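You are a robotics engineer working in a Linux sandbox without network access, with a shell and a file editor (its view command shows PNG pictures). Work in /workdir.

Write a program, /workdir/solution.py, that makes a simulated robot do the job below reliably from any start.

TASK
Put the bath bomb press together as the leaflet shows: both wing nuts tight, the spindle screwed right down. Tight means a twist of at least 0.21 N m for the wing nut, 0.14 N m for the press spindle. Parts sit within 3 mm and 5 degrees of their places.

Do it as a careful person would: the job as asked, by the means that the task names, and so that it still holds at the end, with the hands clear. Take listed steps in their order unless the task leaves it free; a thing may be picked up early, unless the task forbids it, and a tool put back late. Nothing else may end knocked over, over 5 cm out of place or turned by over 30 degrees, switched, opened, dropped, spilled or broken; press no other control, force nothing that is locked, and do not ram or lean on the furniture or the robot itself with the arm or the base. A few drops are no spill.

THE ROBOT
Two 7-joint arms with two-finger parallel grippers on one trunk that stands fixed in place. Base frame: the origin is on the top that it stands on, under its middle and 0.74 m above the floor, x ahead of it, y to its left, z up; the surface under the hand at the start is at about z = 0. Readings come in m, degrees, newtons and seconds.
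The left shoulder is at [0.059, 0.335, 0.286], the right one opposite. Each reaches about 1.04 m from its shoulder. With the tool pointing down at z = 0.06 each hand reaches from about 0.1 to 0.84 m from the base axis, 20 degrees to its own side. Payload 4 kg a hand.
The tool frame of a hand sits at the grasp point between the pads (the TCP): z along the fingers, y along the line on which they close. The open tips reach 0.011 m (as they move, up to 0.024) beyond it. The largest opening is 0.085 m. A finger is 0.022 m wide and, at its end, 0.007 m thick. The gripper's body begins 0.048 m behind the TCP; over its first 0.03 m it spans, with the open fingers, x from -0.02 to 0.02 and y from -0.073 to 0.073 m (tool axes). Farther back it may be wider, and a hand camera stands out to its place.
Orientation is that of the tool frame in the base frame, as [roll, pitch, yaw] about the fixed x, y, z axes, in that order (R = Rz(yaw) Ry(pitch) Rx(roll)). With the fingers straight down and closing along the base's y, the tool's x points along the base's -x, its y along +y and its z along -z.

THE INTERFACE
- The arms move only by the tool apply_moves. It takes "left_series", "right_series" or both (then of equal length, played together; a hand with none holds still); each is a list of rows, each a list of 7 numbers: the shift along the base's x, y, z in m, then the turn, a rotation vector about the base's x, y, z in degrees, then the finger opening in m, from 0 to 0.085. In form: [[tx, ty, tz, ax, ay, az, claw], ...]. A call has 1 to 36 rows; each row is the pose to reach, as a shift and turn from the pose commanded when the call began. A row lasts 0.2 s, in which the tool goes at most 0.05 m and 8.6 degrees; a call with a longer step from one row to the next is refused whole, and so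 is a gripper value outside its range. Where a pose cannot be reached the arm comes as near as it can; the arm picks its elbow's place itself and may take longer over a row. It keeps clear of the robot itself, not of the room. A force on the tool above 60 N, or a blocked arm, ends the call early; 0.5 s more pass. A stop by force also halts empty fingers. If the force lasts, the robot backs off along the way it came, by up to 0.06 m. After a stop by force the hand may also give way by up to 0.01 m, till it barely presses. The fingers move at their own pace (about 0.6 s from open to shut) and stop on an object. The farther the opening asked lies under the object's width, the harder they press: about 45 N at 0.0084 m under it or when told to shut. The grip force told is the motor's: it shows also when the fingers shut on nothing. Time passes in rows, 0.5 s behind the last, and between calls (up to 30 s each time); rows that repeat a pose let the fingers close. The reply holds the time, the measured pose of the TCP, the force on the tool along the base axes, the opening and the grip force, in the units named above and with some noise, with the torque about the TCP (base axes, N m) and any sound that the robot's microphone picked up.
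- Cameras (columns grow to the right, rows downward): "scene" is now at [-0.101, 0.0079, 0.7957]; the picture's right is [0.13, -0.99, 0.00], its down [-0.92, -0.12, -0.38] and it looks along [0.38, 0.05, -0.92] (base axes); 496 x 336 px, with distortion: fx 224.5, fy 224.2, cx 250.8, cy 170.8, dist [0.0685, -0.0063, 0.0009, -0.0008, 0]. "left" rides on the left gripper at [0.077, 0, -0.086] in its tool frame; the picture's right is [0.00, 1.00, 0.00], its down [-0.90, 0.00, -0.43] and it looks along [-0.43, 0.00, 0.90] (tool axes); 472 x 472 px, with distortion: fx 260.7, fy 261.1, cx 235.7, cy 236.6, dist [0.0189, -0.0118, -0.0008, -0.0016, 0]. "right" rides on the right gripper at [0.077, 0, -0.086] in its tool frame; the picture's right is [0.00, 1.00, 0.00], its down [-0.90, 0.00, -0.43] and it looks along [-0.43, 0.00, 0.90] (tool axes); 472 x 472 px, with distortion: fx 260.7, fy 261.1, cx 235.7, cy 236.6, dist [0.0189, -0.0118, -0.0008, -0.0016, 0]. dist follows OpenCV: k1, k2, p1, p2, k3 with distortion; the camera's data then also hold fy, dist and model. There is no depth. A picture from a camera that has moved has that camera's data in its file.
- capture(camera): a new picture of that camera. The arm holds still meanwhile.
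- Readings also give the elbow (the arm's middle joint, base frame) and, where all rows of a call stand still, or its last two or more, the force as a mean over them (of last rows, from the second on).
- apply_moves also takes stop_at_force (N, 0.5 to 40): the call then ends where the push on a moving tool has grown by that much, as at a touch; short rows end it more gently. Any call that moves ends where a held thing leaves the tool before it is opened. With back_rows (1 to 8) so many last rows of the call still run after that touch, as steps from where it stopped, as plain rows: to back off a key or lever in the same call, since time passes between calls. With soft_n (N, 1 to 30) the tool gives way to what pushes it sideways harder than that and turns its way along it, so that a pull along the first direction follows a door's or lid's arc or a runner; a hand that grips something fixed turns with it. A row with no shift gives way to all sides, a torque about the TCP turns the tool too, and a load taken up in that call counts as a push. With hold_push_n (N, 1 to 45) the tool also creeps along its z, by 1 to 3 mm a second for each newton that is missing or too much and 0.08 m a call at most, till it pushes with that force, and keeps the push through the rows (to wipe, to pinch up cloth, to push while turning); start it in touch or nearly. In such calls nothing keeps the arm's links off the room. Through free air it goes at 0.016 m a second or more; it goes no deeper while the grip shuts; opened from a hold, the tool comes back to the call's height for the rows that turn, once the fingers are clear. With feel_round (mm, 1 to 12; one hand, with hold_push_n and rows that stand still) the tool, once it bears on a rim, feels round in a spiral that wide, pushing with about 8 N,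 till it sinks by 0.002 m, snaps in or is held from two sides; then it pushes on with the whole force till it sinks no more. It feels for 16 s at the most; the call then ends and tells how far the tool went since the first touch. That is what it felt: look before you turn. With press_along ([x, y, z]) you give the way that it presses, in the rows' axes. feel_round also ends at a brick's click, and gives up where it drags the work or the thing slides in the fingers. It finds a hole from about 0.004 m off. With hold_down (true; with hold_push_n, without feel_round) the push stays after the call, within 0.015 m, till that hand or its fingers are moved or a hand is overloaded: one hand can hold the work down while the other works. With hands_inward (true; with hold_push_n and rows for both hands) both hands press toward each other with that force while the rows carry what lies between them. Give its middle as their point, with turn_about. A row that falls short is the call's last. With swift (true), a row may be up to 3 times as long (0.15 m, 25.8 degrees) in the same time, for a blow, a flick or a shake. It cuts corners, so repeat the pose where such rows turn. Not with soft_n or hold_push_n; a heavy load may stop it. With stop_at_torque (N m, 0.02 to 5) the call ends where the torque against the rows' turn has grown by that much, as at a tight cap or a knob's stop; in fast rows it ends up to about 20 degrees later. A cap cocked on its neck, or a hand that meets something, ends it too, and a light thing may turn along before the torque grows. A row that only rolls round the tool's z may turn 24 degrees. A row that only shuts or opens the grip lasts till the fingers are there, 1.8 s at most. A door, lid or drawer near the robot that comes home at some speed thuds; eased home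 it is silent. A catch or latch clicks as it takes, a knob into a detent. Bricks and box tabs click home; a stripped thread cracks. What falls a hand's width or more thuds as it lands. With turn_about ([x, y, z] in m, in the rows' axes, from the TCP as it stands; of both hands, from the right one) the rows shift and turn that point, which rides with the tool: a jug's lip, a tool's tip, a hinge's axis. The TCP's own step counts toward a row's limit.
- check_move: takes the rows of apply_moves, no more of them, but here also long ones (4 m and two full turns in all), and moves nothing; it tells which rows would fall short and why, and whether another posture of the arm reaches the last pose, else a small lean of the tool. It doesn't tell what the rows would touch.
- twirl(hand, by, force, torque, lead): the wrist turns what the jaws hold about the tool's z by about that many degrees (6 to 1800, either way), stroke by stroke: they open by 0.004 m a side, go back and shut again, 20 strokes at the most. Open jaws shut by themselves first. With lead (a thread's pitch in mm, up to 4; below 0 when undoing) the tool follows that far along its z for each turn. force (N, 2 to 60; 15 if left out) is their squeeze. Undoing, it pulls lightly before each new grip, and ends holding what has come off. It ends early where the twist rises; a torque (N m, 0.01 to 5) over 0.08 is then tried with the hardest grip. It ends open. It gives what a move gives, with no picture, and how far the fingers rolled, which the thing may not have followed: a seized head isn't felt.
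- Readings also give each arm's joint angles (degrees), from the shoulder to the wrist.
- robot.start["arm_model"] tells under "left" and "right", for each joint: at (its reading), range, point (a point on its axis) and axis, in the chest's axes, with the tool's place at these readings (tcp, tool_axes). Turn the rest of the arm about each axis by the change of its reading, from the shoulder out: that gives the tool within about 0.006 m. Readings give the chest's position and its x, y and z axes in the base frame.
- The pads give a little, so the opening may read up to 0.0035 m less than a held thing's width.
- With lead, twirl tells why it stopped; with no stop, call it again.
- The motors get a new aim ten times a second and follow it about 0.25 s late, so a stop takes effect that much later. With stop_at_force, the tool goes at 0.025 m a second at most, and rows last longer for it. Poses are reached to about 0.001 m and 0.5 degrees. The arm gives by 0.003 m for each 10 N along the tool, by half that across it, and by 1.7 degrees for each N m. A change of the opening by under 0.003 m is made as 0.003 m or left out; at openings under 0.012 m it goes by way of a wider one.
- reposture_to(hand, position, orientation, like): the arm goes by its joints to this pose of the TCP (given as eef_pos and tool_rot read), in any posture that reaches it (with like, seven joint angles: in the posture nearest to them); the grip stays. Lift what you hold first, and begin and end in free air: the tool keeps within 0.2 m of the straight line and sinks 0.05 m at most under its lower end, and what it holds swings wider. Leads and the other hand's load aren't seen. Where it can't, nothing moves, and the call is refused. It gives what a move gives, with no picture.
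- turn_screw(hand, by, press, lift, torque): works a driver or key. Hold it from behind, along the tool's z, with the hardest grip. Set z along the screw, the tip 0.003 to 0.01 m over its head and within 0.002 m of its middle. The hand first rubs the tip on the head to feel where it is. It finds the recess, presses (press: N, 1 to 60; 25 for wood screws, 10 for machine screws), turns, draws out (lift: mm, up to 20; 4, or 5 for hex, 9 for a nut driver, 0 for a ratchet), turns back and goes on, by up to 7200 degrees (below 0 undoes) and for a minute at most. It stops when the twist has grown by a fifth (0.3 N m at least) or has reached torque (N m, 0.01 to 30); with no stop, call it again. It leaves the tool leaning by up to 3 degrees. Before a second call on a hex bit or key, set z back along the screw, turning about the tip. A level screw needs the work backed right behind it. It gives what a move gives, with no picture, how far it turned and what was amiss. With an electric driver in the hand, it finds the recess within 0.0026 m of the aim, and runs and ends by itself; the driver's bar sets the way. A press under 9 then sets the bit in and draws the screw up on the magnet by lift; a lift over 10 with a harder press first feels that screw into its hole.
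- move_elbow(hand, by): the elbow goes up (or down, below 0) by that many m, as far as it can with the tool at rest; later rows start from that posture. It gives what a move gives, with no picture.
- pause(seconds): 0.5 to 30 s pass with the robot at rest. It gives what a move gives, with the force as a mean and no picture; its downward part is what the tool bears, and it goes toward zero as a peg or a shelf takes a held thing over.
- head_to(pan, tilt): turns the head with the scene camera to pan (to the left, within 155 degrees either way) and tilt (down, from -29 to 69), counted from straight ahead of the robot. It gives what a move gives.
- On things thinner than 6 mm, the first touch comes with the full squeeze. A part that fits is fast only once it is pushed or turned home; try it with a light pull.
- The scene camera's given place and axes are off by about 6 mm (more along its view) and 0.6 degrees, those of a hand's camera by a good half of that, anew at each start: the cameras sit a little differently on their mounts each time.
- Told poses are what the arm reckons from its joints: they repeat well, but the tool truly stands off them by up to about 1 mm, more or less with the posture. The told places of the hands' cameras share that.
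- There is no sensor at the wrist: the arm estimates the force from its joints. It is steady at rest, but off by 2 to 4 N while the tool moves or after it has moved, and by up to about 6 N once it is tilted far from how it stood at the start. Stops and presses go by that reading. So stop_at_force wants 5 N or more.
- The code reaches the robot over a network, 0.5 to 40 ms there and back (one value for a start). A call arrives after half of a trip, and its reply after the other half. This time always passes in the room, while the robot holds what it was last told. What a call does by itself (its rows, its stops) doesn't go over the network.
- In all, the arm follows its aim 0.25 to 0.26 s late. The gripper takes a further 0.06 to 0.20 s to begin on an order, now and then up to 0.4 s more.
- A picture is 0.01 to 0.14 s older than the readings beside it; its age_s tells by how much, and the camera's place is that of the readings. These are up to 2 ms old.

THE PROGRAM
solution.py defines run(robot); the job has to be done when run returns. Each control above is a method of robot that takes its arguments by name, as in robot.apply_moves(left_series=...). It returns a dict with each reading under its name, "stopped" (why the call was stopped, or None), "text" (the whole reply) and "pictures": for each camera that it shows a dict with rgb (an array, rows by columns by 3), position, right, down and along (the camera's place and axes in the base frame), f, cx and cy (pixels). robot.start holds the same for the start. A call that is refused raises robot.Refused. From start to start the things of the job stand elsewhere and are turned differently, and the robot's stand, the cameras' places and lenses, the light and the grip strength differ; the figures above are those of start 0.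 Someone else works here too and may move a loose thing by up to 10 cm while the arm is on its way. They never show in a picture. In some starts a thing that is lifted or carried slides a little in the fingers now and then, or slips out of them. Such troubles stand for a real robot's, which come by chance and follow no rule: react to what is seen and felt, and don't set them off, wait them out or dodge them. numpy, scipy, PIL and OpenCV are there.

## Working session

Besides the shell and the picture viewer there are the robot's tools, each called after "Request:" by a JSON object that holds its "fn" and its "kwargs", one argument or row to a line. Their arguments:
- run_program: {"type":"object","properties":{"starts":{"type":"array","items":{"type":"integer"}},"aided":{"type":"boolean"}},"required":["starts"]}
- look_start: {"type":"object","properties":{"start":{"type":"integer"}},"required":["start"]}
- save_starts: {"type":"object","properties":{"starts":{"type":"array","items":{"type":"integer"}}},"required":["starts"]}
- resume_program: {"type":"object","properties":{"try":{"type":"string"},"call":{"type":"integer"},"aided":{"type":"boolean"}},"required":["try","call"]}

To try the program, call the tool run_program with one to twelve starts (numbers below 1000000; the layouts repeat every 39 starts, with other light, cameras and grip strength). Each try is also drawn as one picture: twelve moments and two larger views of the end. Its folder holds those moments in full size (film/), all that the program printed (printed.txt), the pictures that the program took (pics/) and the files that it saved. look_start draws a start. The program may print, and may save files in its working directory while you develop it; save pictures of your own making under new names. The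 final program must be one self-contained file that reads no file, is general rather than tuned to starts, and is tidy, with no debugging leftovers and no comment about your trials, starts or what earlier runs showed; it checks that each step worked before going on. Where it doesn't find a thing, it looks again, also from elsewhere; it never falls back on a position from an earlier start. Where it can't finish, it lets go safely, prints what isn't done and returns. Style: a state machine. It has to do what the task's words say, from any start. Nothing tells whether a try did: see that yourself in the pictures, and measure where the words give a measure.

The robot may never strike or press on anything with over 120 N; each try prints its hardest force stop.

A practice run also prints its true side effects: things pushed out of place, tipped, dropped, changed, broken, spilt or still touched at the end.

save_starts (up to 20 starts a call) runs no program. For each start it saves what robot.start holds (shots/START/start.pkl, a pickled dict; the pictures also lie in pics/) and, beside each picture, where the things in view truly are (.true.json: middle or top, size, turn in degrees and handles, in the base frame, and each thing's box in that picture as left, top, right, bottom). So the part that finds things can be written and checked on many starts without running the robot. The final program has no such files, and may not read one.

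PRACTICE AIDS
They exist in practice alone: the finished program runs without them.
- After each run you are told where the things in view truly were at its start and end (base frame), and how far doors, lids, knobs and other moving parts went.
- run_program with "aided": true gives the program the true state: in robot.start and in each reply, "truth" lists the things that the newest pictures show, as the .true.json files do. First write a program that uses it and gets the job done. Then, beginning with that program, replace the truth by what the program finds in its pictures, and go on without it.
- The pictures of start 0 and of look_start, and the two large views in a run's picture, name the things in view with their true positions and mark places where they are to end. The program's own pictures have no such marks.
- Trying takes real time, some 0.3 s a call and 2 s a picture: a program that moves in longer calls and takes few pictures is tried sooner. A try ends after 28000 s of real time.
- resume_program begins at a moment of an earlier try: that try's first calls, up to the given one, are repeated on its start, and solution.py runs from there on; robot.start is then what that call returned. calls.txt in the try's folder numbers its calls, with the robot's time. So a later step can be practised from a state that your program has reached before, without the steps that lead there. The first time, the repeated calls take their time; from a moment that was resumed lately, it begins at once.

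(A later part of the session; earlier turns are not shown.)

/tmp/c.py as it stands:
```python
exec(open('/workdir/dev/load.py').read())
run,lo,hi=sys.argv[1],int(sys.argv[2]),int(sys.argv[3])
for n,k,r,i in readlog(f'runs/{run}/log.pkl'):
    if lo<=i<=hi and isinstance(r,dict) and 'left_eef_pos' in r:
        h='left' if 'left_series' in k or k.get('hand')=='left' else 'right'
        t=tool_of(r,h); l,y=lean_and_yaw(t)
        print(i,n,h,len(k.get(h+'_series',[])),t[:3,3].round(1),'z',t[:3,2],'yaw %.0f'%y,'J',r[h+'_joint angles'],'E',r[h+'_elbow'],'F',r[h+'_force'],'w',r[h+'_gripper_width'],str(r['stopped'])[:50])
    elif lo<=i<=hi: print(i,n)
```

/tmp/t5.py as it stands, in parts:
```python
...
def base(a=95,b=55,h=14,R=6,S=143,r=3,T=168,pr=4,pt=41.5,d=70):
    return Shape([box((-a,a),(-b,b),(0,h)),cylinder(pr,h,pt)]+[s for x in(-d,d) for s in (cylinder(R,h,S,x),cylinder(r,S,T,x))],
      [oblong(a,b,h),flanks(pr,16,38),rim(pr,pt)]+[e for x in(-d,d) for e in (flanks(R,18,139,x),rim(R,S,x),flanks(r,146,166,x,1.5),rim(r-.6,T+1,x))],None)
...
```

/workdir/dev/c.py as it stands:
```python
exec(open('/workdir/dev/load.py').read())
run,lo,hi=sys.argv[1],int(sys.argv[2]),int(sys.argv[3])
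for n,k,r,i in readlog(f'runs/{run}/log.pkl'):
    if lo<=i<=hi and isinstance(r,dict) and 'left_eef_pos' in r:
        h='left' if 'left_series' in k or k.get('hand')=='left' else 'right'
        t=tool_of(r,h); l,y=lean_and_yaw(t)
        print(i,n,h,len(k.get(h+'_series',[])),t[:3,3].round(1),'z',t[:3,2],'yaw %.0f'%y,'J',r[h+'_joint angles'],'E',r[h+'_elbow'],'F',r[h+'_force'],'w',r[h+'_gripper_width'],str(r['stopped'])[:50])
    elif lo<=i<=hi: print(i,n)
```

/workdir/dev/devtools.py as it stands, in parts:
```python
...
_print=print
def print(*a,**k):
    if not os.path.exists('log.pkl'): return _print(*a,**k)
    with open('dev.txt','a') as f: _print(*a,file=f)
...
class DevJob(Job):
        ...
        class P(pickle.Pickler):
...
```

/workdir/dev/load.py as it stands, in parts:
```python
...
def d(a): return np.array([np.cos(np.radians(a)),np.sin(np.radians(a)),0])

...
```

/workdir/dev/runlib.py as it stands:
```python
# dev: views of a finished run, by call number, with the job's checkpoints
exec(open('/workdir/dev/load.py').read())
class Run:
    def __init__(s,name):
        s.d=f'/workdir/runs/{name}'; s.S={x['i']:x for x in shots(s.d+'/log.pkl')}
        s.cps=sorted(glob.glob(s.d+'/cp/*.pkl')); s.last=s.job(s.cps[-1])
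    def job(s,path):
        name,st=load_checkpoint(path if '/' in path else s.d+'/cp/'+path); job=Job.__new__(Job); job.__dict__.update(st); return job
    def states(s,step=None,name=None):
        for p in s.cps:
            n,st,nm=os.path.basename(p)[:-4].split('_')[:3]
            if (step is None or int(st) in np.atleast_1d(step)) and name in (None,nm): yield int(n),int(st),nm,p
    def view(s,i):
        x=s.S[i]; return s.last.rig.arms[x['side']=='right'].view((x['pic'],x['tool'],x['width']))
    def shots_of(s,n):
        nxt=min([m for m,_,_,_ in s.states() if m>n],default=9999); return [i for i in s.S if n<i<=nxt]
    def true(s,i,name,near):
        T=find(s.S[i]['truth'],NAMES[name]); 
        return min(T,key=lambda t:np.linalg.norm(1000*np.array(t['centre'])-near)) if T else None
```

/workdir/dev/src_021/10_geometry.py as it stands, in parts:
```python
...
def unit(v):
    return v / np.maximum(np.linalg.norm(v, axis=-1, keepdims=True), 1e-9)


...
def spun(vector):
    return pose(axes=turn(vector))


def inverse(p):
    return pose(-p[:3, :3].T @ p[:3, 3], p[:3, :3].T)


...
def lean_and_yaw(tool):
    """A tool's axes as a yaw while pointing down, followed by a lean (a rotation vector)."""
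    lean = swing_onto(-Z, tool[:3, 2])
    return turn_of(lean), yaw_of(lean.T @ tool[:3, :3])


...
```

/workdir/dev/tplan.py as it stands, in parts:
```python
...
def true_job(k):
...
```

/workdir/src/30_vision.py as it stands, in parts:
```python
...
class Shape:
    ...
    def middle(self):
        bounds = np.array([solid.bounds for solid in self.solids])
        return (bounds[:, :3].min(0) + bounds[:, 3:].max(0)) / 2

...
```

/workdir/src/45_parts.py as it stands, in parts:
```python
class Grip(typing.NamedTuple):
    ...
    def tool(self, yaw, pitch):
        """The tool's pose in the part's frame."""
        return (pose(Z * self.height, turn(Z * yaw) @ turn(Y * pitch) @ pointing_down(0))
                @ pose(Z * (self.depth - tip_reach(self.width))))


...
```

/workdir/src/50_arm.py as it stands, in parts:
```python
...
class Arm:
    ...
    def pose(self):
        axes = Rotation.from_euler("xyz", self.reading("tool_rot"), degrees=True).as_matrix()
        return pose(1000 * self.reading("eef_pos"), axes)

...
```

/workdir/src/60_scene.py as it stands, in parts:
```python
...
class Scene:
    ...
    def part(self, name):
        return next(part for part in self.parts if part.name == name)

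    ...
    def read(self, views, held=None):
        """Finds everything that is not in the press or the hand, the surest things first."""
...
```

```bash
cd /workdir && python3 dev/show.py 025_start4 4 4 | head -60; python3 dev/c.py 025_start4 185 218 | cut -c1-260 | head -50
```

```text
== 025_start4

4 LOC spring [172 t245] seen 0.90 e[-0.2 0.8 -0.0] t0.0/0 plan left cost 4.9 w 20 lean 0 yaw 80 to base True |appr181 seen 0.44 e[-0.3 -0.9 -0.0] t0.0/0 |gras184 gripped 19.5 21.3 |carr189 CHECK 190 (row 16: joint 1 at its end ; short by 0.0 m and 5.0 degrees; another posture of the arm reaches the last CHECK 191 (row 17: joint 1 at its end ; short by 0.0 m and 4.0 degrees; another posture of the arm reaches the last p CHECK 192 (row 19: joint 1 at its end ; short by 0.0 m and 5.0 degrees; another posture of the arm reaches the last CHECK 193 (row 21: joint 1 at its end ; short by 0.0 m and 6.0 degrees; another posture of the arm reaches the last CHECK 194 (row 16: joint 1 at its end ; short by 0.0 m and 5.0 degrees; another posture of the arm reaches the last REFUSED reposture_to it found no way there; nothing moved SETBACK reposture_to was refused: it found no way there; nothing moved |reco196 |carr196 CHECK 197 (row 12: joint 1 at its end ; short by 0.0 m and 1.0 degrees; another posture of the arm reaches the last CHECK 198 (row 11: joint 1 at its end ; short by 0.0 m and 1.0 degrees; another posture of the arm reaches the last CHECK 199 (row 13: joint 1 at its end ; short by 0.0 m and 2.0 degrees; another posture of the arm reaches the last p CHECK 200 (row 12: joint 1 at its end ; short by 0.0 m and 1.0 degrees; another posture of the arm reaches the last CHECK 201 (row 11: joint 1 at its end ; short by 0.0 m and 1.0 degrees; another posture of the arm reaches the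 last REFUSED reposture_to it found no way there; nothing moved SETBACK reposture_to was refused: it found no way there; nothing moved |reco203 |carr203 CHECK 204 (row 12: joint 1 at its end ; short by 0.0 m and 1.0 degrees; another posture of the arm reaches the last CHECK 205 (row 11: joint 1 at its end ; short by 0.0 m and 1.0 degrees; another posture of the arm reaches the last CHECK 206 (row 13: joint 1 at its end ; short by 0.0 m and 2.0 degrees; another posture of the arm reaches the last p CHECK 207 (row 12: joint 1 at its end ; short by 0.0 m and 1.0 degrees; another posture of the arm reaches the last CHECK 208 (row 11: joint 1 at its end ; short by 0.0 m and 1.0 degrees; another posture of the arm reaches the last REFUSED reposture_to it found no way there; nothing moved SETBACK reposture_to was refused: it found no way there; nothing moved |reco210 |carr210 held 0.73 e[0.2 -3.3 -8.6] t3.5/1 |inse214 inserted -4.5 [-0.1 -0.2] [-0.2 0.8 1.1] |rele216
4 LOC spring [218 t282] seen 0.89 e[-0.7 0.2 0.] t0.0/0 plan left cost 5.4 w 20 lean 0 yaw -30 to base True |appr226 seen 0.55 e[-0.9 0.6 -0.] t0.0/0 |gras229 gripped 19.5 21.0 |carr234 CHECK 235 (row 13: joint 1 at its end ; short by 0.0 m and 2.0 degrees; another posture of the arm reaches the last CHECK 236 (row 15: joint 1 at its end ; short by 0.0 m and 1.0 degrees; another posture of the arm reaches the last p CHECK 237 (row 16: joint 1 at its end ; short by 0.0 m and 0.0 degrees; another posture of the arm reaches the last CHECK 238 (row 18: joint 1 at its end ; short by 0.0 m and 1.0 degrees; another posture of the arm reaches the last CHECK 239 (row 20: joint 1 at its end ; short by 0.0 m and 1.0 degrees; another posture of the arm reaches the last REFUSED reposture_to it found no way there; nothing moved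 SETBACK reposture_to was refused: it found no way there; nothing moved |reco241 |carr241 CHECK 242 (row 12: joint 1 at its end ; short by 0.0 m and 1.0 degrees; another posture of the arm reaches the last CHECK 243 (row 12: joint 1 at its end ; short by 0.0 m and 2.0 degrees; another posture of the arm reaches the last CHECK 244 (row 14: joint 1 at its end ; short by 0.0 m and 4.0 degrees; another posture of the arm reaches the last CHECK 245 (row 12: joint 1 at its end ; short by 0.0 m and 2.0 degrees; another posture of the arm reaches the last CHECK 246 (row 12: joint 1 at its end ; short by 0.0 m and 2.0 degrees; another posture of the arm reaches the last REFUSED reposture_to it found no way there; nothing moved SETBACK reposture_to was refused: it found no way there; nothing moved |reco248 |carr248 CHECK 249 (row 12: joint 1 at its end ; short by 0.0 m and 1.0 degrees; another posture of the arm reaches the last CHECK 250 (row 12: joint 1 at its end ; short by 0.0 m and 2.0 degrees; another posture of the arm reaches the last CHECK 251 (row 14: joint 1 at its end ; short by 0.0 m and 4.0 degrees; another posture of the arm reaches the last CHECK 252 (row 12: joint 1 at its end ; short by 0.0 m and 1.0 degrees; another posture of the arm reaches the last CHECK 253 (row 12: joint 1 at its end ; short by 0.0 m and 2.0 degrees; another posture of the arm reaches the last REFUSED reposture_to it found no way there; nothing moved SETBACK reposture_to was refused: it found no way there; nothing moved |reco255 |carr255 held 0.90 |inse259 inserted -0.5 [0.3 0.5] [-0.6 0.4 2.7] |rele261
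4 LOC spring [263 t321] seen 0.93 e[-0.4 0.0 0.] t0.0/0 plan left cost 5.5 w 20 lean 0 yaw -110 to base True |appr271 seen 0.42 e[0.9 1.6 -0.0] t0.0/0 |gras274 gripped 19.2 20.4 |carr279 CHECK 280 (row 13: joint 1 at its end ; short by 0.0 m and 2.0 degrees; another posture of the arm reaches the last CHECK 281 (row 15: joint 1 at its end ; short by 0.0 m and 2.0 degrees; another posture of the arm reaches the last CHECK 282 (row 16: joint 1 at its end ; short by 0.0 m and 1.0 degrees; another posture of the arm reaches the last CHECK 283 (row 18: joint 1 at its end ; short by 0.0 m and 1.0 degrees; another posture of the arm reaches the last CHECK 284 (row 20: joint 1 at its end ; short by 0.0 m and 1.0 degrees; another posture of the arm reaches the last p REFUSED reposture_to it found no way there; nothing moved SETBACK reposture_to was refused: it found no way there; nothing moved |reco286 |carr286 CHECK 287 (row 12: joint 1 at its end ; short by 0.0 m and 1.0 degrees; another posture of the arm reaches the last CHECK 288 (row 12: joint 1 at its end ; short by 0.0 m and 3.0 degrees; another posture of the arm reaches the last CHECK 289 (row 13: joint 1 at its end ; short by 0.0 m and 1.0 degrees; another posture of the arm reaches the last CHECK 290 (row 12: joint 1 at its end ; short by 0.0 m and 2.0 degrees; another posture of the arm reaches the last CHECK 291 (row 12: joint 1 at its end ; short by 0.0 m and 3.0 degrees; another posture of the arm reaches the last REFUSED reposture_to it found no way there; nothing moved SETBACK reposture_to was refused: it found no way there; nothing moved |reco293 |carr293 CHECK 294 (row 12: joint 1 at its end ; short by 0.0 m and 2.0 degrees; another posture of the arm reaches the last CHECK 295 (row 12: joint 1 at its end ; short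 by 0.0 m and 2.0 degrees; another posture of the arm reaches the last p CHECK 296 (row 14: joint 1 at its end ; short by 0.0 m and 4.0 degrees; another posture of the arm reaches the last CHECK 297 (row 12: joint 1 at its end ; short by 0.0 m and 2.0 degrees; another posture of the arm reaches the last CHECK 298 (row 12: joint 1 at its end ; short by 0.0 m and 3.0 degrees; another posture of the arm reaches the last p REFUSED reposture_to it found no way there; nothing moved SETBACK reposture_to was refused: it found no way there; nothing moved |reco300 |carr300 held 0.75 e[0.4 1.7 -3.0] t0.2/0 |inse304 inserted -2.9 [-0.2 -0.1] [-1.4 0.5 5.5] |rele306
4 LOC spring [308 t354] seen 0.87 e[-0.0 0.4 0.] t0.0/0 plan left cost 5.4 w 20 lean 0 yaw -30 to base True |appr316 seen 0.55 e[-0.4 0.8 0.] t0.0/0 |gras319 gripped 19.5 18.6 |carr324 CHECK 325 (row 13: joint 1 at its end ; short by 0.0 m and 2.0 degrees; another posture of the arm reaches the last CHECK 326 (row 14: joint 1 at its end ; short by 0.0 m and 1.0 degrees; another posture of the arm reaches the last CHECK 327 (row 16: joint 1 at its end ; short by 0.0 m and 1.0 degrees; another posture of the arm reaches the last CHECK 328 (row 18: joint 1 at its end ; short by 0.0 m and 1.0 degrees; another posture of the arm reaches the last CHECK 329 (row 20: joint 1 at its end ; short by 0.0 m and 1.0 degrees; another posture of the arm reaches the last p REFUSED reposture_to it found no way there; nothing moved SETBACK reposture_to was refused: it found no way there; nothing moved |reco331 |carr331 CHECK 332 (row 12: joint 1 at its end ; short by 0.0 m and 1.0 degrees; another posture of the arm reaches the last CHECK 333 (row 12: joint 1 at its end ; short by 0.0 m and 2.0 degrees; another posture of the arm reaches the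 last p CHECK 334 (row 13: joint 1 at its end ; short by 0.0 m and 1.0 degrees; another posture of the arm reaches the last p CHECK 335 (row 12: joint 1 at its end ; short by 0.0 m and 2.0 degrees; another posture of the arm reaches the last CHECK 336 (row 12: joint 1 at its end ; short by 0.0 m and 3.0 degrees; another posture of the arm reaches the last REFUSED reposture_to it found no way there; nothing moved SETBACK reposture_to was refused: it found no way there; nothing moved |reco338 |carr338 CHECK 339 (row 12: joint 1 at its end ; short by 0.0 m and 2.0 degrees; another posture of the arm reaches the last CHECK 340 (row 12: joint 1 at its end ; short by 0.0 m and 3.0 degrees; another posture of the arm reaches the last CHECK 341 (row 13: joint 1 at its end ; short by 0.0 m and 2.0 degrees; another posture of the arm reaches the last CHECK 342 (row 12: joint 1 at its end ; short by 0.0 m and 2.0 degrees; another posture of the arm reaches the last CHECK 343 (row 12: joint 1 at its end ; short by 0.0 m and 3.0 degrees; another posture of the arm reaches the last REFUSED reposture_to it found no way there; nothing moved SETBACK reposture_to was refused: it found no way there; nothing moved |reco345 |carr345 held 0.90 |inse349 inserted -0.7 [0.3 0.5] [-0.8 1.4 1.7] |rele351 |fini353 Not done (reposture_to was refused: it found no way there; nothing moved): spring, spring, platen, cross bar, wing nut, wing nut, spindle
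185 apply_moves left 3 [405.4 325.1 144. ] z [-0.   -0.01 -1.  ] yaw 80 J [145.2, -22.5, 139.0, 120.1, 20.5, 44.5, -98.7] E [0.1992, 0.406, 0.6761] F [0.2, 0.6, 1.5] w 0.0369 None
186 apply_moves left 8 [406.3 324.6 107.2] z [-0.  0. -1.] yaw 80 J [150.5, -26.7, 144.6, 122.5, 25.2, 38.0, -103.5] E [0.23, 0.4069, 0.663] F [0.0, 1.4, 1.1] w 0.0369 None
187 apply_moves left 2 [405.8 326.1 103.8] z [ 0.01  0.   -1.  ] yaw 80 J [150.4, -26.8, 144.8, 123.3, 26.1, 36.7, -103.6] E [0.231, 0.4071, 0.6628] F [-1.3, 0.4, 1.2] w 0.0369 None
188 apply_moves left 1 [405.9 325.7 104. ] z [ 0.01  0.   -1.  ] yaw 80 J [150.5, -26.8, 144.8, 123.3, 26.0, 36.7, -103.7] E [0.231, 0.4071, 0.6628] F [-1.6, 0.4, 1.0] w 0.0195 None
189 apply_moves left 7 [405.7 324.9 142.2] z [ 0.01  0.   -1.  ] yaw 80 J [146.0, -22.3, 139.7, 120.7, 21.1, 43.5, -99.4] E [0.199, 0.403, 0.6769] F [-0.1, 0.9, -0.2] w 0.0195 None
190 check_move
191 check_move
192 check_move
193 check_move
194 check_move
195 apply_moves left 11 [405.9 325.2 360.4] z [ 0.01  0.   -1.  ] yaw 80 J [132.1, -4.7, 130.6, 93.6, 3.7, 83.0, -81.5] E [0.092, 0.3411, 0.706] F [0.0, 1.3, 0.6] w 0.0195 None
196 reposture_to
197 check_move
198 check_move
199 check_move
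200 check_move
201 check_move
202 apply_moves left 1 [405.9 325.2 359.9] z [ 0.01  0.   -1.  ] yaw 80 J [132.1, -4.7, 130.6, 93.6, 3.7, 82.9, -81.6] E [0.092, 0.3421, 0.706] F [-0.2, 1.2, 0.5] w 0.0195 None
203 reposture_to
204 check_move
205 check_move
206 check_move
207 check_move
208 check_move
209 apply_moves left 1 [405.8 325.2 359.6] z [ 0.01  0.   -1.  ] yaw 80 J [132.1, -4.7, 130.6, 93.6, 3.7, 82.9, -81.6] E [0.092, 0.3421, 0.706] F [-0.1, 1.2, 0.5] w 0.0195 None
210 reposture_to
211 check_move
212 apply_moves left 10 [520.2 308.9 110. ] z [ 0. -0. -1.] yaw 90 J [155.2, -38.6, 142.3, 101.1, 29.4, 50.3, -116.1] E [0.303, 0.4242, 0.617] F [0.0, 1.1, 1.1] w 0.0195 None
213 move_elbow left 0 [520.2 309.4 110.1] z [ 0.   -0.01 -1.  ] yaw 90 J [165.0, -35.1, 158.4, 100.8, 16.4, 47.2, -104.2] E [0.2959, 0.3749, 0.6322] F [-1.2, 0.1, 1.4] w 0.0195 None
214 capture
215 apply_moves left 1 [520.2 307.4 107.5] z [-0.    0.06 -1.  ] yaw 90 J [168.2, -35.6, 159.0, 100.4, 20.8, 48.3, -109.9] E [0.3011, 0.363, 0.629] F [-0.7, 0.4, 0.7] w 0.0195 None
216 apply_moves left 4 [519.9 306.9 100.3] z [-0.    0.06 -1.  ] yaw 90 J [163.9, -37.5, 152.3, 101.0, 26.7, 48.6, -115.2] E [0.309, 0.383, 0.6209] F [-0.2, 0.8, 1.1] w 0.0195 None
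217 apply_moves left 1 [519.8 306.9 100.3] z [-0.    0.06 -1.  ] yaw 90 J [164.0, -37.5, 152.3, 101.0, 26.7, 48.6, -115.1] E [0.3089, 0.3831, 0.622] F [-0.2, 0.7, 1.3] w 0.0295 None
218 apply_moves left 5 [519.8 304.1 135.9] z [-0.    0.06 -1.  ] yaw 90 J [157.5, -36.5, 141.3, 99.0, 30.8, 55.9, -119.2] E [0.295, 0.4089, 0.6261] F [-0.3, 0.5, 1.5] w 0.0295 None
```

```bash
cd /workdir && cat > dev/j.py <<'EOF'
# joints J1..J3 over a run, by side: prints when J1 or J3 changes by more than 25 deg
import pickle,sys,numpy as np
for run in sys.argv[1:]:
    f=open(f'/workdir/runs/{run}/log.pkl','rb'); last={'left':None,'right':None}; out={'left':[],'right':[]}
    while 1:
        try: name,kw,r,n=pickle.load(f)
        except EOFError: break
        if isinstance(r,str) or 'left_joint angles' not in r: continue
        for s in last:
            j=np.array(r[s+'_joint angles'])
            if last[s] is None or abs(j[2]-last[s][2])>30:
                last[s]=j; out[s].append(f"{n}{name[0]}:{j[0]:.0f},{j[1]:.0f},{j[2]:.0f}@{','.join('%.0f'%(1000*x) for x in r[s+'_eef_pos'])}")
    print('==',run)
    for s in out: print(s,' '.join(out[s]))
EOF
python3 dev/j.py 025_start4 025_start2 025_start3 025_start10 | cut -c1-1500
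```

```text
== 025_start4
left 0s:26,39,-16@543,20,330 6a:-12,1,31@300,540,330 14a:28,6,-12@329,110,329 20a:-19,1,23@300,541,330 87a:52,31,-12@266,-40,106 121a:24,39,-58@265,-39,151 122m:48,27,-18@265,-39,151 136a:76,27,21@264,-38,145 139a:54,-11,85@300,540,331 176a:131,-31,116@406,328,146 177m:152,-21,148@407,328,146 224a:139,-58,100@520,308,136 225m:165,-33,158@520,308,136 269a:146,-43,124@520,307,136 270m:166,-32,159@519,307,136
right 0s:12,33,50@532,-475,255 22a:7,-5,18@330,-391,330 31a:34,12,-21@300,-30,330 34a:-18,1,24@300,-541,330 36a:57,47,-23@255,189,98 71a:-22,1,20@300,-540,330 141a:62,57,-28@245,278,112 149a:81,55,8@232,284,134 171a:37,18,-22@266,-39,176 174a:-16,1,26@300,-540,330
== 025_start2
left 0s:30,38,68@548,388,267 11a:35,-1,24@361,270,330 113a:15,0,58@300,540,330 168m:-11,28,25@405,522,109 175a:-34,36,-8@420,527,107 198a:8,17,-45@248,137,133 204a:-4,26,-9@445,312,121 234a:9,15,-43@249,138,145 240a:18,20,12@287,382,111 283a:14,-12,-35@178,135,300 300a:-18,17,15@348,500,147 322a:13,1,56@300,541,331 330a:40,4,22@380,211,330 339a:40,-0,83@301,541,330 359m:23,15,47@342,409,147 374a:45,3,9@318,140,299 429a:18,1,61@300,542,330 580a:50,10,22@390,17,377 599a:26,46,-26@460,-20,94 610a:40,7,5@318,142,230 621a:8,14,-34@317,140,186 623a:98,35,92@317,141,186 625a:72,13,43@319,141,186 627a:94,54,108@318,141,186 629a:88,17,64@318,141,186 631a:94,56,109@318,141,186 633a:88,18,66@318,141,185 635a:94,57,110@318,140,186 637a:90,19,68@319,141,185 639a:93,58,111@319,141,185 641a:91,20,70@318,141,185 643a:92,60,112@318,141,184 645a:90,20,70@319,141,184 647a:92,61,113@319,141,184 649a:93,22,74@318,140,183 651a:92,62,114@318,141,183 653a:93,23,76@318,141,183 655a:91,64,115@318,141,183 657a:94,24,77@318,141,182 659a:90,65,116@318,142,183 661a:95,25,79@318,141,182 663a:89,66,117@319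,142,182 665a:96,28,83@318,141,182 668a:89,66,117@319,141,181 684m:96,10,70@319,141,249
right 0s:35,17,-10@373,-49,288 6a:-12,1,31@300,-540,329 25a:17,1,-2@360,-230,330 48a:2,1,44@300,-540,330 58a:70,53,-13@233,298,102 96a:-5,1,37@300,-540,331 127a:45,1,-1@280,-100,330 130a:2,0,44@300,-540,331 132a:67,51,-11@239,242,91 165a:2,1,45@300,-540,330 347a:32,7,7@380,-171,329 356a:30,0,73@301,-540,330 431a:63,20,18@270,-91,111 437a:85,25,48@272,-91,114 441a:61,31,17@271,-92,42 446a:53,33,-26@248,137,222 467a:55,26,18@332,-88,101 481a:54,31,-35@178,135,227 490a:94,31,28@179,135,187 492a:38,51,-74@177,136,184 494a:56,33,-30@180,134,184 496a:37,58,-85@179,136,185 498a:48,38,-45@179,135,184 500a:37,60,-86@178,135,185 502a:48,38,-47@179,135,185 504a:37,63,-91@178,135,185 506a:44,41,-54@179,135,185 508a:36,64,-92@178,135,184 510a:43,42,-56@179,134,184 512a:37,66,-94@178,136,184 514a:43,43,-58@178,135,184 516a:37,66,-95@178,135,184 518a:42,44,-61@178,135,183 520a:37,67,-96@178,135,183 522a:41,45,-63@179,135,182 524a:37,68,-97@178,135,182 526a:40,46,-65@179,135,182 528a:38,69,-98@178,135,182 531a:40,48,-67@178,135,181 533a:38,70,-100@178,135,181 536a:39,49,-69@178,135,181 538a:38,71,-101@179,135,181 554m:58,29,-27@179,135,250 564a:58,34,24@384,-40,90 700a:-22,44,-7@448,-230,79 732a:38,40,-58@249,138,269 733m:55,30,-22@249,138,270 745a:85,33,29@250,138,212 747a:31,58,-85@249,138,208 749a:42,39,-46@249,138,208 751a:32,60,-87@250,139,209 753a:41,40,-48@249,138,210 755a:32,61,-88@250,139,209 757a:40,41,-51@248,138,208 759a:32,61,-89@249,139,208 761a:40,41,-52@249,138,207 763a:32,62
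== 025_start3
left 0s:-44,33,-78@455,298,284 3a:-72,3,-32@300,540,329 14a:-16,15,-69@330,110,331 21a:-48,2,-7@300,540,330 100a:-21,14,25@245,492,107 111a:19,12,-20@260,134,146 161a:-6,15,17@316,422,114 188a:27,9,-20@260,133,175 194a:7,16,26@364,407,145 205a:47,-6,-11@192,112,298 229a:4,1,47@300,540,330 243a:-16,20,11@381,480,141 288a:8,18,-31@329,149,151 297a:-15,1,27@300,539,330 374a:36,36,-12@390,12,89 390a:-37,47,-55@413,43,300 391m:-14,34,-18@412,43,300 549a:50,36,25@440,74,95 567a:24,11,-12@328,149,188 569a:95,41,97@329,150,188 571a:74,13,49@328,149,188 573a:92,54,108@330,151,189 575a:86,18,65@327,147,188 577a:92,56,109@328,150,188 579a:86,18,65@328,149,188 581a:91,57,110@328,150,188 583a:88,19,68@328,150,187 585a:91,58,111@328,149,187 587a:88,20,70@328,150,186 589a:90,60,112@328,150,186 591a:90,21,72@328,149,187 593a:90,61,113@328,149,185 595a:90,22,74@328,150,185 597a:89,62,114@328,150,186 599a:91,23,76@328,149,185 601a:89,63,115@328,150,185 603a:92,24,77@328,149,184 605a:88,65,117@328,150,185 607a:93,26,81@328,149,184 610a:87,66,117@328,150,184 612a:94,27,82@328,149,184 614a:87,68,118@328,150,183 630m:97,12,75@328,149,251
right 0s:-5,20,-43@435,-148,330 6a:-40,2,2@299,-540,330 29a:8,13,-44@330,-69,331 36a:-36,1,6@300,-541,330 38a:43,64,-42@332,310,91 45a:8,1,51@300,-541,330 64a:58,58,4@420,214,92 78a:49,43,-30@260,132,99 82a:72,41,10@261,131,78 92a:54,37,-20@260,132,148 95a:-2,1,41@300,-540,330 231a:57,32,-24@195,112,153 238a:-2,1,41@300,-540,330 248a:54,60,-15@382,425,121 254a:1,-6,29@305,-458,318 299a:53,41,-13@329,150,151 368a:79,30,21@260,132,235 371a:66,-31,74@300,-541,329 394a:64,16,37@391,-2,381 410a:26,41,-8@500,-65,95 425a:44,33,-47@192,113,227 438a:88,28,21@192,113,187 444a:32,61,-91@192,113,187 446a:42,38,-52@192,113,186 448a:33,62,-92@192,113,186 450a:40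,38,-55@192,113,186 452a:33,64,-94@192,113,186 454a:39,40,-57@192,113,185 456a:33,65,-95@191,114,185 458a:39,41,-58@192,114,184 460a:33,66,-96@193,114,185 462a:38,41,-60@191,113,184 464a:33,67,-97@191,113,184 466a:37,42,-63@193,113,184 468a:33,67,-98@191,113,184 470a:36,44,-65@193,114,183 472a:34,69,-99@192,113,183 474a:36,45,-67@192,113,183 476a:34,70,-100@191,113,183 478a:35,46,-69@193,113,182 480a:34,71,-102@192,113,182 483a:35,47,-71@192,113,182 485a:34,71,-103@192,113,182 487a:36,46,-68@192,113,181 489a:34,70,-101@192,113,181 505m:59,25,-22@192,113,250 515a:54,32,22@388,-68,98 518a:94,37,58@366,-55,114 519m:72,28,25@367,-56,114 641a:-4,22,-24@349,-255,99 652a:-66,55,-68@381,-193,150 653m:-31,31,-12@382,-192,150 687a:90,34,40@260,132,213 689a:30,59,-86@259,134,209 691a:40,39,-47@260,132,208 693a:30,60,-87@260,132,210 699a:39,40,
== 025_start10
left 0s:14,26,53@486,487,308 11a:21,-0,10@360,270,330 65a:3,1,46@300,540,330 159a:41,9,-29@169,139,146 179a:16,11,22@307,341,123 193a:46,8,-23@168,140,149 209a:7,21,25@250,447,113 212a:-81,19,-15@211,487,114 215a:-100,30,-77@231,469,138 216m:-78,14,-41@231,470,138 224a:-98,2,-163@167,138,181 241a:-72,-1,-126@167,140,177 244a:-68,21,-57@322,433,142 263a:-13,12,-91@170,69,278 273m:35,14,-38@170,69,151 279a:-6,18,35@330,508,141 293a:26,-12,-1@170,210,298 362a:104,-9,38@168,140,222 397a:64,3,-4@170,69,228 406a:135,29,95@170,68,187 408a:112,8,51@171,70,186 410a:132,47,109@169,69,186 413a:132,14,78@170,69,185 418a:132,47,108@169,69,185 420a:121,10,62@171,70,185 422a:132,44,106@171,68,186 424a:119,9,60@170,69,185 426a:131,46,107@170,69,185 428a:121,10,62@170,68,184 430a:131,46,108@172,69,184 432a:120,10,61@170,68,184 434a:131,47,108@170,68,184 436a:120,10,62@170,69,183 438a:132,44,106@170,69,184 440a:118,10,58@170,68,183 442a:132,46,107@170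,69,183 444a:118,10,59@170,68,182 446a:131,46,107@171,69,182 448a:119,10,60@170,68,181 450a:132,46,107@169,68,182 452a:121,10,62@170,69,182 455a:131,47,107@170,68,181 477a:102,-1,147@300,540,330 488a:112,45,66@289,-36,113 489m:86,30,21@290,-35,114 498a:-11,25,-14@407,39,302 523a:11,38,-48@340,58,96 527a:36,28,-10@340,58,102 542a:102,-17,40@166,208,187 544a:-23,-20,-50@168,209,187 546a:27,-11,-17@166,208,186 548a:-56,-42,-53@168,208,186 613m:14,-19,-23@167,209,250 616a:-6,1,37@300,541,330 650a:61,44,-17@250,-196,132 675a:81,-6,19@168,139,213 677a:-
right 0s:33,15,-11@372,-54,322 6a:-13,1,30@300,-540,330 25a:16,2,-3@361,-230,330 36a:56,45,-41@150,160,107 48a:-1,1,42@300,-540,329 79a:51,1,5@280,-101,330 82a:6,0,48@300,-540,330 84a:66,58,-8@192,321,92 87a:52,52,-39@187,298,130 91a:77,66,15@191,335,103 107a:58,52,-18@300,218,93 124a:90,40,20@169,140,78 142a:76,-45,64@300,-540,330 479a:68,30,26@315,-36,98 486a:38,0,81@300,-540,330 501a:62,11,37@390,-16,376 517a:58,-18,82@300,-541,329 618a:61,20,41@296,-203,100 625a:43,54,-5@338,-126,84 633a:86,30,46@252,-188,153 648m:55,-11,87@300,-540,330
```

```bash
cd /workdir && cat > /tmp/q.py <<'EOF'
exec(open('/workdir/dev/runlib.py').read())
import glob
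for run in sorted(glob.glob('/workdir/runs/*/log.pkl')):
    f=open(run,'rb'); prev=None
    while 1:
        try: rec=pickle.load(f)
        except Exception: break
        if len(rec)!=4: break
        name,kw,r,n=rec
        if name=='reposture_to' and prev is not None:
            s=kw['hand']
            _print(run.split('/')[3],n,s,np.round(prev[s+'_joint angles']),np.round(1000*np.array(prev[s+'_eef_pos'])),'->',np.round(kw.get('like',[0])),np.round(1000*np.array(kw['position'])), r[-60:] if isinstance(r,str) else (np.round(r[s+'_joint angles']), round(r['time_s']-prev['time_s'],1)))
        if not isinstance(r,str) and 'left_joint angles' in r: prev=r
EOF
python3 /tmp/q.py | awk '!seen[$1 $3 $4 $5 $6]++' | cut -c1-250 | tail -30
```

```text
011_start1 95 right [  79.   66.   26.    2.  -30.  108. -123.] [176. 361. 263.] -> [ 69.  15.  -0.  79.  -2.  93. -13.] [188.  33. 360.] (array([ 69.,  16.,   0.,  79.,  -2.,  93., -12.]), 6.2)
015_start1 87 right [  78.   68.   21.    2.  -26.  108. -111.] [176. 362. 236.] -> [ 68.  14.  -0.  80.  -4.  92. -31.] [187.  33. 360.] (array([ 68.,  15.,   0.,  80.,  -4.,  92., -31.]), 4.6)
015_start5 54 right [ 70.  74.  -8.   2. -22.  99.  79.] [165. 404. 212.] -> [ 34.  25.   0.  72. -29.  91. 107.] [345.  44. 360.] (array([ 33.,  25.,  -2.,  72., -28.,  91., 107.]), 3.8)
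019_start13 61 right [ 13.  52. -23.  46.  -2. 117. -35.] [ 459. -101.  272.] -> [-41.   1.  -0.  96.   0.  83.  -9.] [ 300. -540.  360.] (array([-38.,   1.,   4.,  96.,  -0.,  83.,  -8.]), 3.1)
019_start13 152 right [ 42.  29.  17.  59. -10.  94. -79.] [484. -36. 361.] -> [ 28.   5.   0.  92.  -0.  83. -88.] [ 368. -169.  360.] (array([ 29.,   5.,   2.,  92.,   0.,  84., -87.]), 2.1)
019_start17 108 right [ 122.   -5.   25.  132.   52.   92. -136.] [ 290. -199.  360.] -> [  62.   25.   -0.   94.   31.  113. -149.] [ 297. -197.  360.] (array([  63.,   25.,    1.,   94.,   31.,  112., -148.]), 3.5)
019_start33 279 right [  65.   -0.   53.   97.   -0.   83. -115.] [ 371. -256.  360.] -> [  -8.   -6.   -0.  102.   -0.   84. -112.] [ 327. -366.  360.] (array([  -5.,   -6.,    3.,  102.,    0.,   84., -112.]), 4.1)
020_start1 82 right [ 81.  71.  22.   2. -22. 107. -26.] [175. 362. 203.] -> [ 71.   9.  -0.  86.   0.  84. -85.] [186.  32. 360.] (array([ 71.,   9.,   0.,  86.,   0.,  84., -84.]), 4.7)
020_start1 430 left [ 147.  -10.  110.   93.   10.   84. -137.] [370. 161. 361.] -> [ 50.  16.   0.  77.   0.  86. -70.] [340.   0. 360.] (array([ 50.,  16.,   1.,  78.,  -0.,  86., -69.]), 5.6)
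020_start1 482 left [ 78.   1.  -0.  96.  -0.  83. 102.] [121.  16. 359.] -> [-41.   1.   0.  96.   0.  83.  -9.] [300. 540. 360.] (array([11., -0., 54., 97.,  0., 83., -8.]), 6.2)
020_start1 545 left [103.   1.  24.  96.   0.  84. 102.] [120.  16. 360.] -> [-41.   1.   0.  96.   0.  83.  -9.] [300. 540. 360.] (array([32., -2., 73., 97.,  2., 83., -9.]), 7.2)
021_start1 84 right [  81.   70.   35.    2.  -34.  107. -115.] [175. 361. 206.] -> [ 71.  10.   0.  86.  -0.  84. -34.] [186.  32. 360.] it found no way there; nothing moved
021_start1 710 left [ 147.  -10.  110.   92.   10.   84. -137.] [370. 160. 360.] -> [ 50.  16.   0.  77.   0.  86. -70.] [340.   0. 360.] (array([ 50.,  16.,   0.,  77.,  -0.,  86., -70.]), 5.6)
021_start16 259 left [ 52.  17. -34.  84.  23. 100.  39.] [214.  25. 361.] -> [ 60.  21.   0.  75.  -3. 106.  -7.] [219.  23. 360.] (array([ 59.,  21.,  -2.,  75.,  -2., 106.,  -8.]), 3.0)
021_start16 303 left [ 147.  -10.  110.   92.    9.   84. -137.] [370. 160. 361.] -> [ 50.  16.   0.  77.  -0.  86. -70.] [340.   0. 360.] (array([ 50.,  16.,   0.,  77.,   0.,  86., -69.]), 5.6)
021_start2 481 right [ 16.  33. -10. 102. -72.  84. -43.] [311. 100. 360.] -> [-41.   1.   0.  96.  -0.  83.  -9.] [ 300. -540.  360.] (array([-36.,   1.,   6.,  96.,  -0.,  83.,  -8.]), 4.4)
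021_start2 525 left [ 27.   9.  -1.  87.   0.  84. -28.] [394. 155. 360.] -> [  35.   19.    0.   75.    4.  100. -165.] [379. 134. 360.] (array([  35.,   19.,    0.,   75.,    4.,  100., -164.]), 7.5)
021_start2 534 left [  40.   20.   14.   74.    1.  100. -157.] [400. 152. 360.] -> [ 24.  10.  -0.  85.  -0.  84. -84.] [413. 171. 360.] (array([ 24.,  10.,  -0.,  86.,   0.,  84., -84.]), 4.3)
022_start2 675 right [ -56.    7.  -94.   97. -173.  -84.   96.] [ 311. -168.  360.] -> [68. 27.  0. 62. -0. 91. 49.] [249. 138. 360.] it found no way there; nothing moved
022_start2 682 right [ -55.    7.  -94.   97. -173.  -84.   96.] [ 311. -168.  360.] -> [68. 27.  0. 62. -0. 91. 49.] [249. 138. 360.] it found no way there; nothing moved
022_start2 689 right [ -54.    8.  -94.   97. -172.  -84.   95.] [ 311. -168.  360.] -> [68. 27.  0. 62. -0. 91. 49.] [249. 138. 360.] it found no way there; nothing moved
022_start2 720 right [ -27.   55. -120.   89. -129. -115.  175.] [ 400. -219.  360.] -> [ 68.  27.   0.  61.  -0.  92. 134.] [249. 139. 360.] it found no way there; nothing moved
022_start2 765 right [ -14.    9.  -37.   89. -175.  -84.  112.] [ 400. -221.  361.] -> [68. 27.  0. 62. -0. 91. 49.] [248. 138. 360.] it found no way there; nothing moved
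024_start0 166 right [ 160.  -14.  114.   89.   13.   85. -146.] [ 370. -120.  361.] -> [ 53.  21.   0.  71.   0.  88. -73.] [339.  41. 360.] (array([ 53.,  21.,   0.,  71.,   0.,  88., -73.]), 5.8)
024_start13 654 right [ 161.  -14.  116.   89.   13.   85. -146.] [ 370. -120.  360.] -> [ 53.  21.   0.  71.  -0.  88. -73.] [339.  41. 360.] (array([ 53.,  21.,   1.,  71.,  -0.,  88., -73.]), 5.8)
024_start2 448 left [ 146.  -11.  109.   92.   10.   84. -138.] [371. 160. 361.] -> [ 50.  16.  -0.  77.   0.  86. -70.] [339.  -1. 360.] (array([ 50.,  16.,   0.,  77.,   0.,  87., -70.]), 5.6)
025_start4 196 left [132.  -5. 131.  94.   4.  83. -82.] [406. 325. 360.] -> [ 55.  22.  -0.  69.   0.  89. -55.] [333. -58. 360.] it found no way there; nothing moved
025_start4 241 left [150. -24. 133.  73.  18.  89.  15.] [519. 314. 360.] -> [ 55.  22.  -0.  69.  -0.  89. -85.] [332. -57. 360.] it found no way there; nothing moved
025_start4 286 left [150. -26. 131.  73.  19.  90.  94.] [522. 310. 360.] -> [55. 22.  0. 69. -0. 89. -5.] [332. -58. 360.] it found no way there; nothing moved
025_start4 331 left [150. -25. 129.  74.  19.  90.  13.] [517. 305. 361.] -> [ 55.  22.  -0.  69.  -0.  89. -85.] [333. -57. 360.] it found no way there; nothing moved
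```

```bash
cd /workdir && cat > /tmp/q.py <<'EOF'
exec(open('/workdir/dev/tplan.py').read().split("if __name__")[0])
job=true_job(4); L,R=job.rig.arms
def path(arm,a,b):
    a,b=np.array(a,float),np.array(b,float); P=np.array([arm.chain.tool(a+(b-a)*s)[:3,3] for s in np.linspace(0,1,21)])
    line_=P[0]+np.outer(np.linspace(0,1,21),P[-1]-P[0]); u=unit(P[-1]-P[0]); d=P-P[0]; off=np.linalg.norm(d-np.outer(np.clip(d@u,0,np.linalg.norm(P[-1]-P[0])),u),axis=1)
    _print('off',off.max().round(),'timed',np.linalg.norm(P-line_,axis=1).max().round(),'sink',(min(P[0,2],P[-1,2])-P[:,2].min()).round(),'maxx',P[:,0].max().round())
path(L,[132,-5,131,94,4,83,-82],[55,22,0,69,0,89,-55])
path(L,[150,-24,133,73,18,89,15],[55,22,0,69,0,89,-85])
path(L,[147,-10,110,93,10,84,-137],[50,16,0,77,0,86,-70])
path(R,[160,-14,114,89,13,85,-146],[53,21,0,71,0,88,-73])
path(R,[122,-5,25,132,52,92,-136],[62,25,0,94,31,113,-149])
path(R,[81,70,35,2,-34,107,-115],[71,10,0,86,0,84,-34])
path(R,[81,71,22,2,-22,107,-26],[71,9,0,86,0,84,-85])
EOF
python3 /tmp/q.py
```

```text
off 78.0 timed 78.0 sink 0.0 maxx 415.0
off 162.0 timed 162.0 sink 0.0 maxx 522.0
off 60.0 timed 60.0 sink 0.0 maxx 367.0
off 94.0 timed 94.0 sink 0.0 maxx 368.0
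off 25.0 timed 27.0 sink 0.0 maxx 296.0
off 86.0 timed 87.0 sink 0.0 maxx 240.0
off 77.0 timed 78.0 sink 0.0 maxx 222.0
```

```bash
cd /workdir && python3 - <<'EOF'
import cv2,numpy as np
ims=[cv2.imread(f'shots/{k}/pics/'+[f for f in sorted(__import__('os').listdir(f'shots/{k}/pics')) if 'scene' in f and f.endswith('.png')][0]) for k in (4,7,19,16,22,33)]
ims=[cv2.resize(i,(496,336)) for i in ims]
cv2.imwrite('/tmp/m.jpg',np.vstack([np.hstack(ims[:3]),np.hstack(ims[3:])]))
EOF
```

```text
(no output)
```

View /tmp/m.jpg

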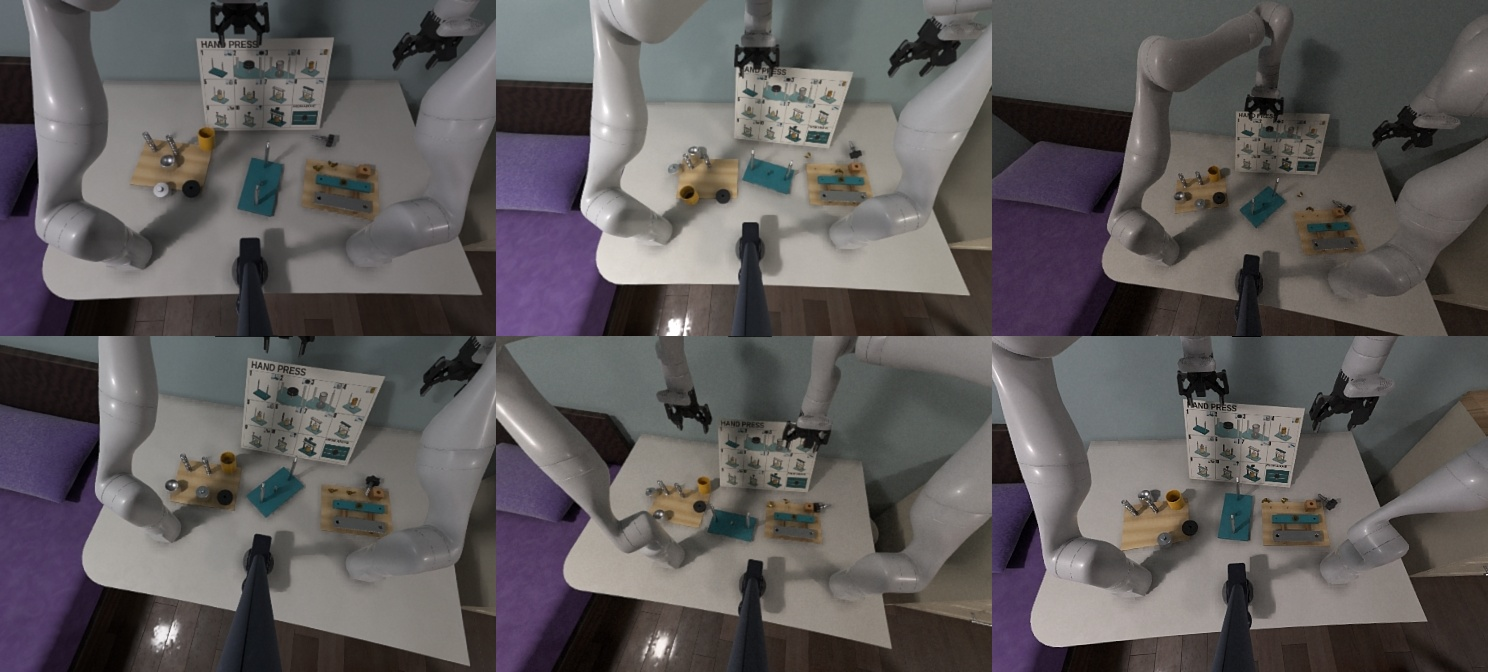

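```bash
cd /workdir && cat > /tmp/q.py <<'EOF'
exec(open('/workdir/dev/tplan.py').read().split("if __name__")[0])
for k in range(39):
    job=true_job(k); sc=job.scene; p=sc.part('platen'); b=sc.part('cross bar'); L,R=job.rig.arms
    if p.pose is None: _print(k,'none'); continue
    loc=(inverse(p.pose)@b.pose)[:3,3] if b.pose is not None else None
    _print(k,p.middle.round(),'yaw',round(lean_and_yaw(p.pose@spun(X*180))[1]),'r',round(np.linalg.norm((p.middle-R.chain.shoulder)[:2])),'bar',loc.round(),'base',sc.base.middle.round()[:2],round(np.degrees(np.arctan2(sc.base.pose[1,0],sc.base.pose[0,0]))))
EOF
python3 /tmp/q.py
```

```text
0 [ 266. -181.   24.] yaw -97 r 254 bar [-1. 64.  0.] base [265. 102.] 19
1 [ 208. -275.   24.] yaw -65 r 158 bar [-1. 64.  0.] base [186.  32.] 11
2 [208. -75.  24.] yaw -104 r 295 bar [ 0. 65.  0.] base [248. 138.] 2
3 [ 266. -113.   24.] yaw -94 r 299 bar [-1. 65.  0.] base [260. 131.] -165
4 [ 199. -290.   24.] yaw -102 r 145 bar [-0. 64.  0.] base [265. -39.] 165
5 [ 127. -118.   24.] yaw -83 r 222 bar [-0. 64.  0.] base [253. 170.] 25
6 [ 198. -166.   24.] yaw -86 r 214 bar [ 0. 64.  0.] base [259.  78.] 91
7 [ 197. -350.   24.] yaw -91 r 138 bar [-0. 65.  0.] base [290. -72.] 71
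8 [ 181. -267.   24.] yaw -92 r 137 bar [-0. 65.  0.] base [198.  30.] 154
9 [ 203. -255.   24.] yaw -96 r 162 bar [ 1. 65.  0.] base [254.  15.] -86
10 [160. -91.  24.] yaw -111 r 259 bar [-0. 65.  0.] base [151. 160.] -88
11 [ 228. -120.   24.] yaw -90 r 269 bar [ 0. 65.  0.] base [200.  91.] -168
12 [ 116. -103.   24.] yaw -87 r 234 bar [-1. 65.  0.] base [257. 179.] -159
13 [228. -99.  24.] yaw -101 r 286 bar [ 1. 65.  0.] base [193. 157.] -24
14 [ 148. -145.   24.] yaw -77 r 205 bar [-0. 65.  0.] base [213. 130.] 31
15 [ 202. -224.   24.] yaw -88 r 177 bar [-1. 65.  0.] base [270.  20.] -84
16 [ 192. -313.   24.] yaw -87 r 133 bar [ 0. 65.  0.] base [271. -17.] -39
17 [214. -90.  24.] yaw -115 r 285 bar [-0. 65.  0.] base [240. 194.] 84
18 [ 182. -107.   24.] yaw -90 r 254 bar [ 1. 65.  0.] base [216. 138.] -105
19 [ 182. -315.   24.] yaw -77 r 123 bar [ 1. 66.  0.] base [310. -27.] -40
20 [ 189. -266.   24.] yaw -91 r 144 bar [-0. 65.  0.] base [208.   8.] -25
21 [ 257. -282.   24.] yaw -81 r 203 bar [-1. 65.  0.] base [374. -32.] 6
22 [ 234. -141.   24.] yaw -87 r 257 bar [-1. 64.  0.] base [228. 122.] -94
23 [ 240. -242.   24.] yaw -93 r 200 bar [ 1. 65.  0.] base [254.  22.] 98
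24 [ 314. -297.   24.] yaw -76 r 256 bar [-1. 65.  0.] base [264. -14.] 159
25 [ 212. -245.   24.] yaw -92 r 174 bar [-0. 65.  0.] base [221.  23.] -101
26 [ 212. -254.   24.] yaw -80 r 170 bar [ 0. 65.  0.] base [256.  29.] 127
27 [193. -78.  24.] yaw -122 r 285 bar [ 1. 65.  0.] base [330. 182.] -136
28 [ 263. -275.   24.] yaw -126 r 210 bar [-0. 65.  0.] base [363. -15.] 33
29 [141. -61.  24.] yaw -101 r 281 bar [-0. 65.  0.] base [266. 178.] 21
30 [ 160. -242.   24.] yaw -84 r 133 bar [ 1. 64.  0.] base [253.  25.] -90
31 [ 133. -105.   24.] yaw -87 r 236 bar [-1. 65.  0.] base [310. 140.] 14
32 [187. -86.  24.] yaw -89 r 275 bar [ 0. 65.  0.] base [352. 174.] 155
33 [ 179. -220.   24.] yaw -94 r 162 bar [-1. 65.  0.] base [278.  -6.] 170
34 [ 172. -151.   24.] yaw -75 r 211 bar [ 1. 65.  0.] base [242. 136.] -78
35 [192. -91.  24.] yaw -103 r 273 bar [-1. 66.  0.] base [254. 143.] -164
36 [ 202. -276.   24.] yaw -106 r 152 bar [ 0. 65.  0.] base [203. -12.] -154
37 [ 146. -111.   24.] yaw -96 r 235 bar [ 0. 64.  0.] base [251. 132.] -151
38 [ 169. -205.   24.] yaw -83 r 166 bar [ 1. 64.  0.] base [245.  70.] -95
```

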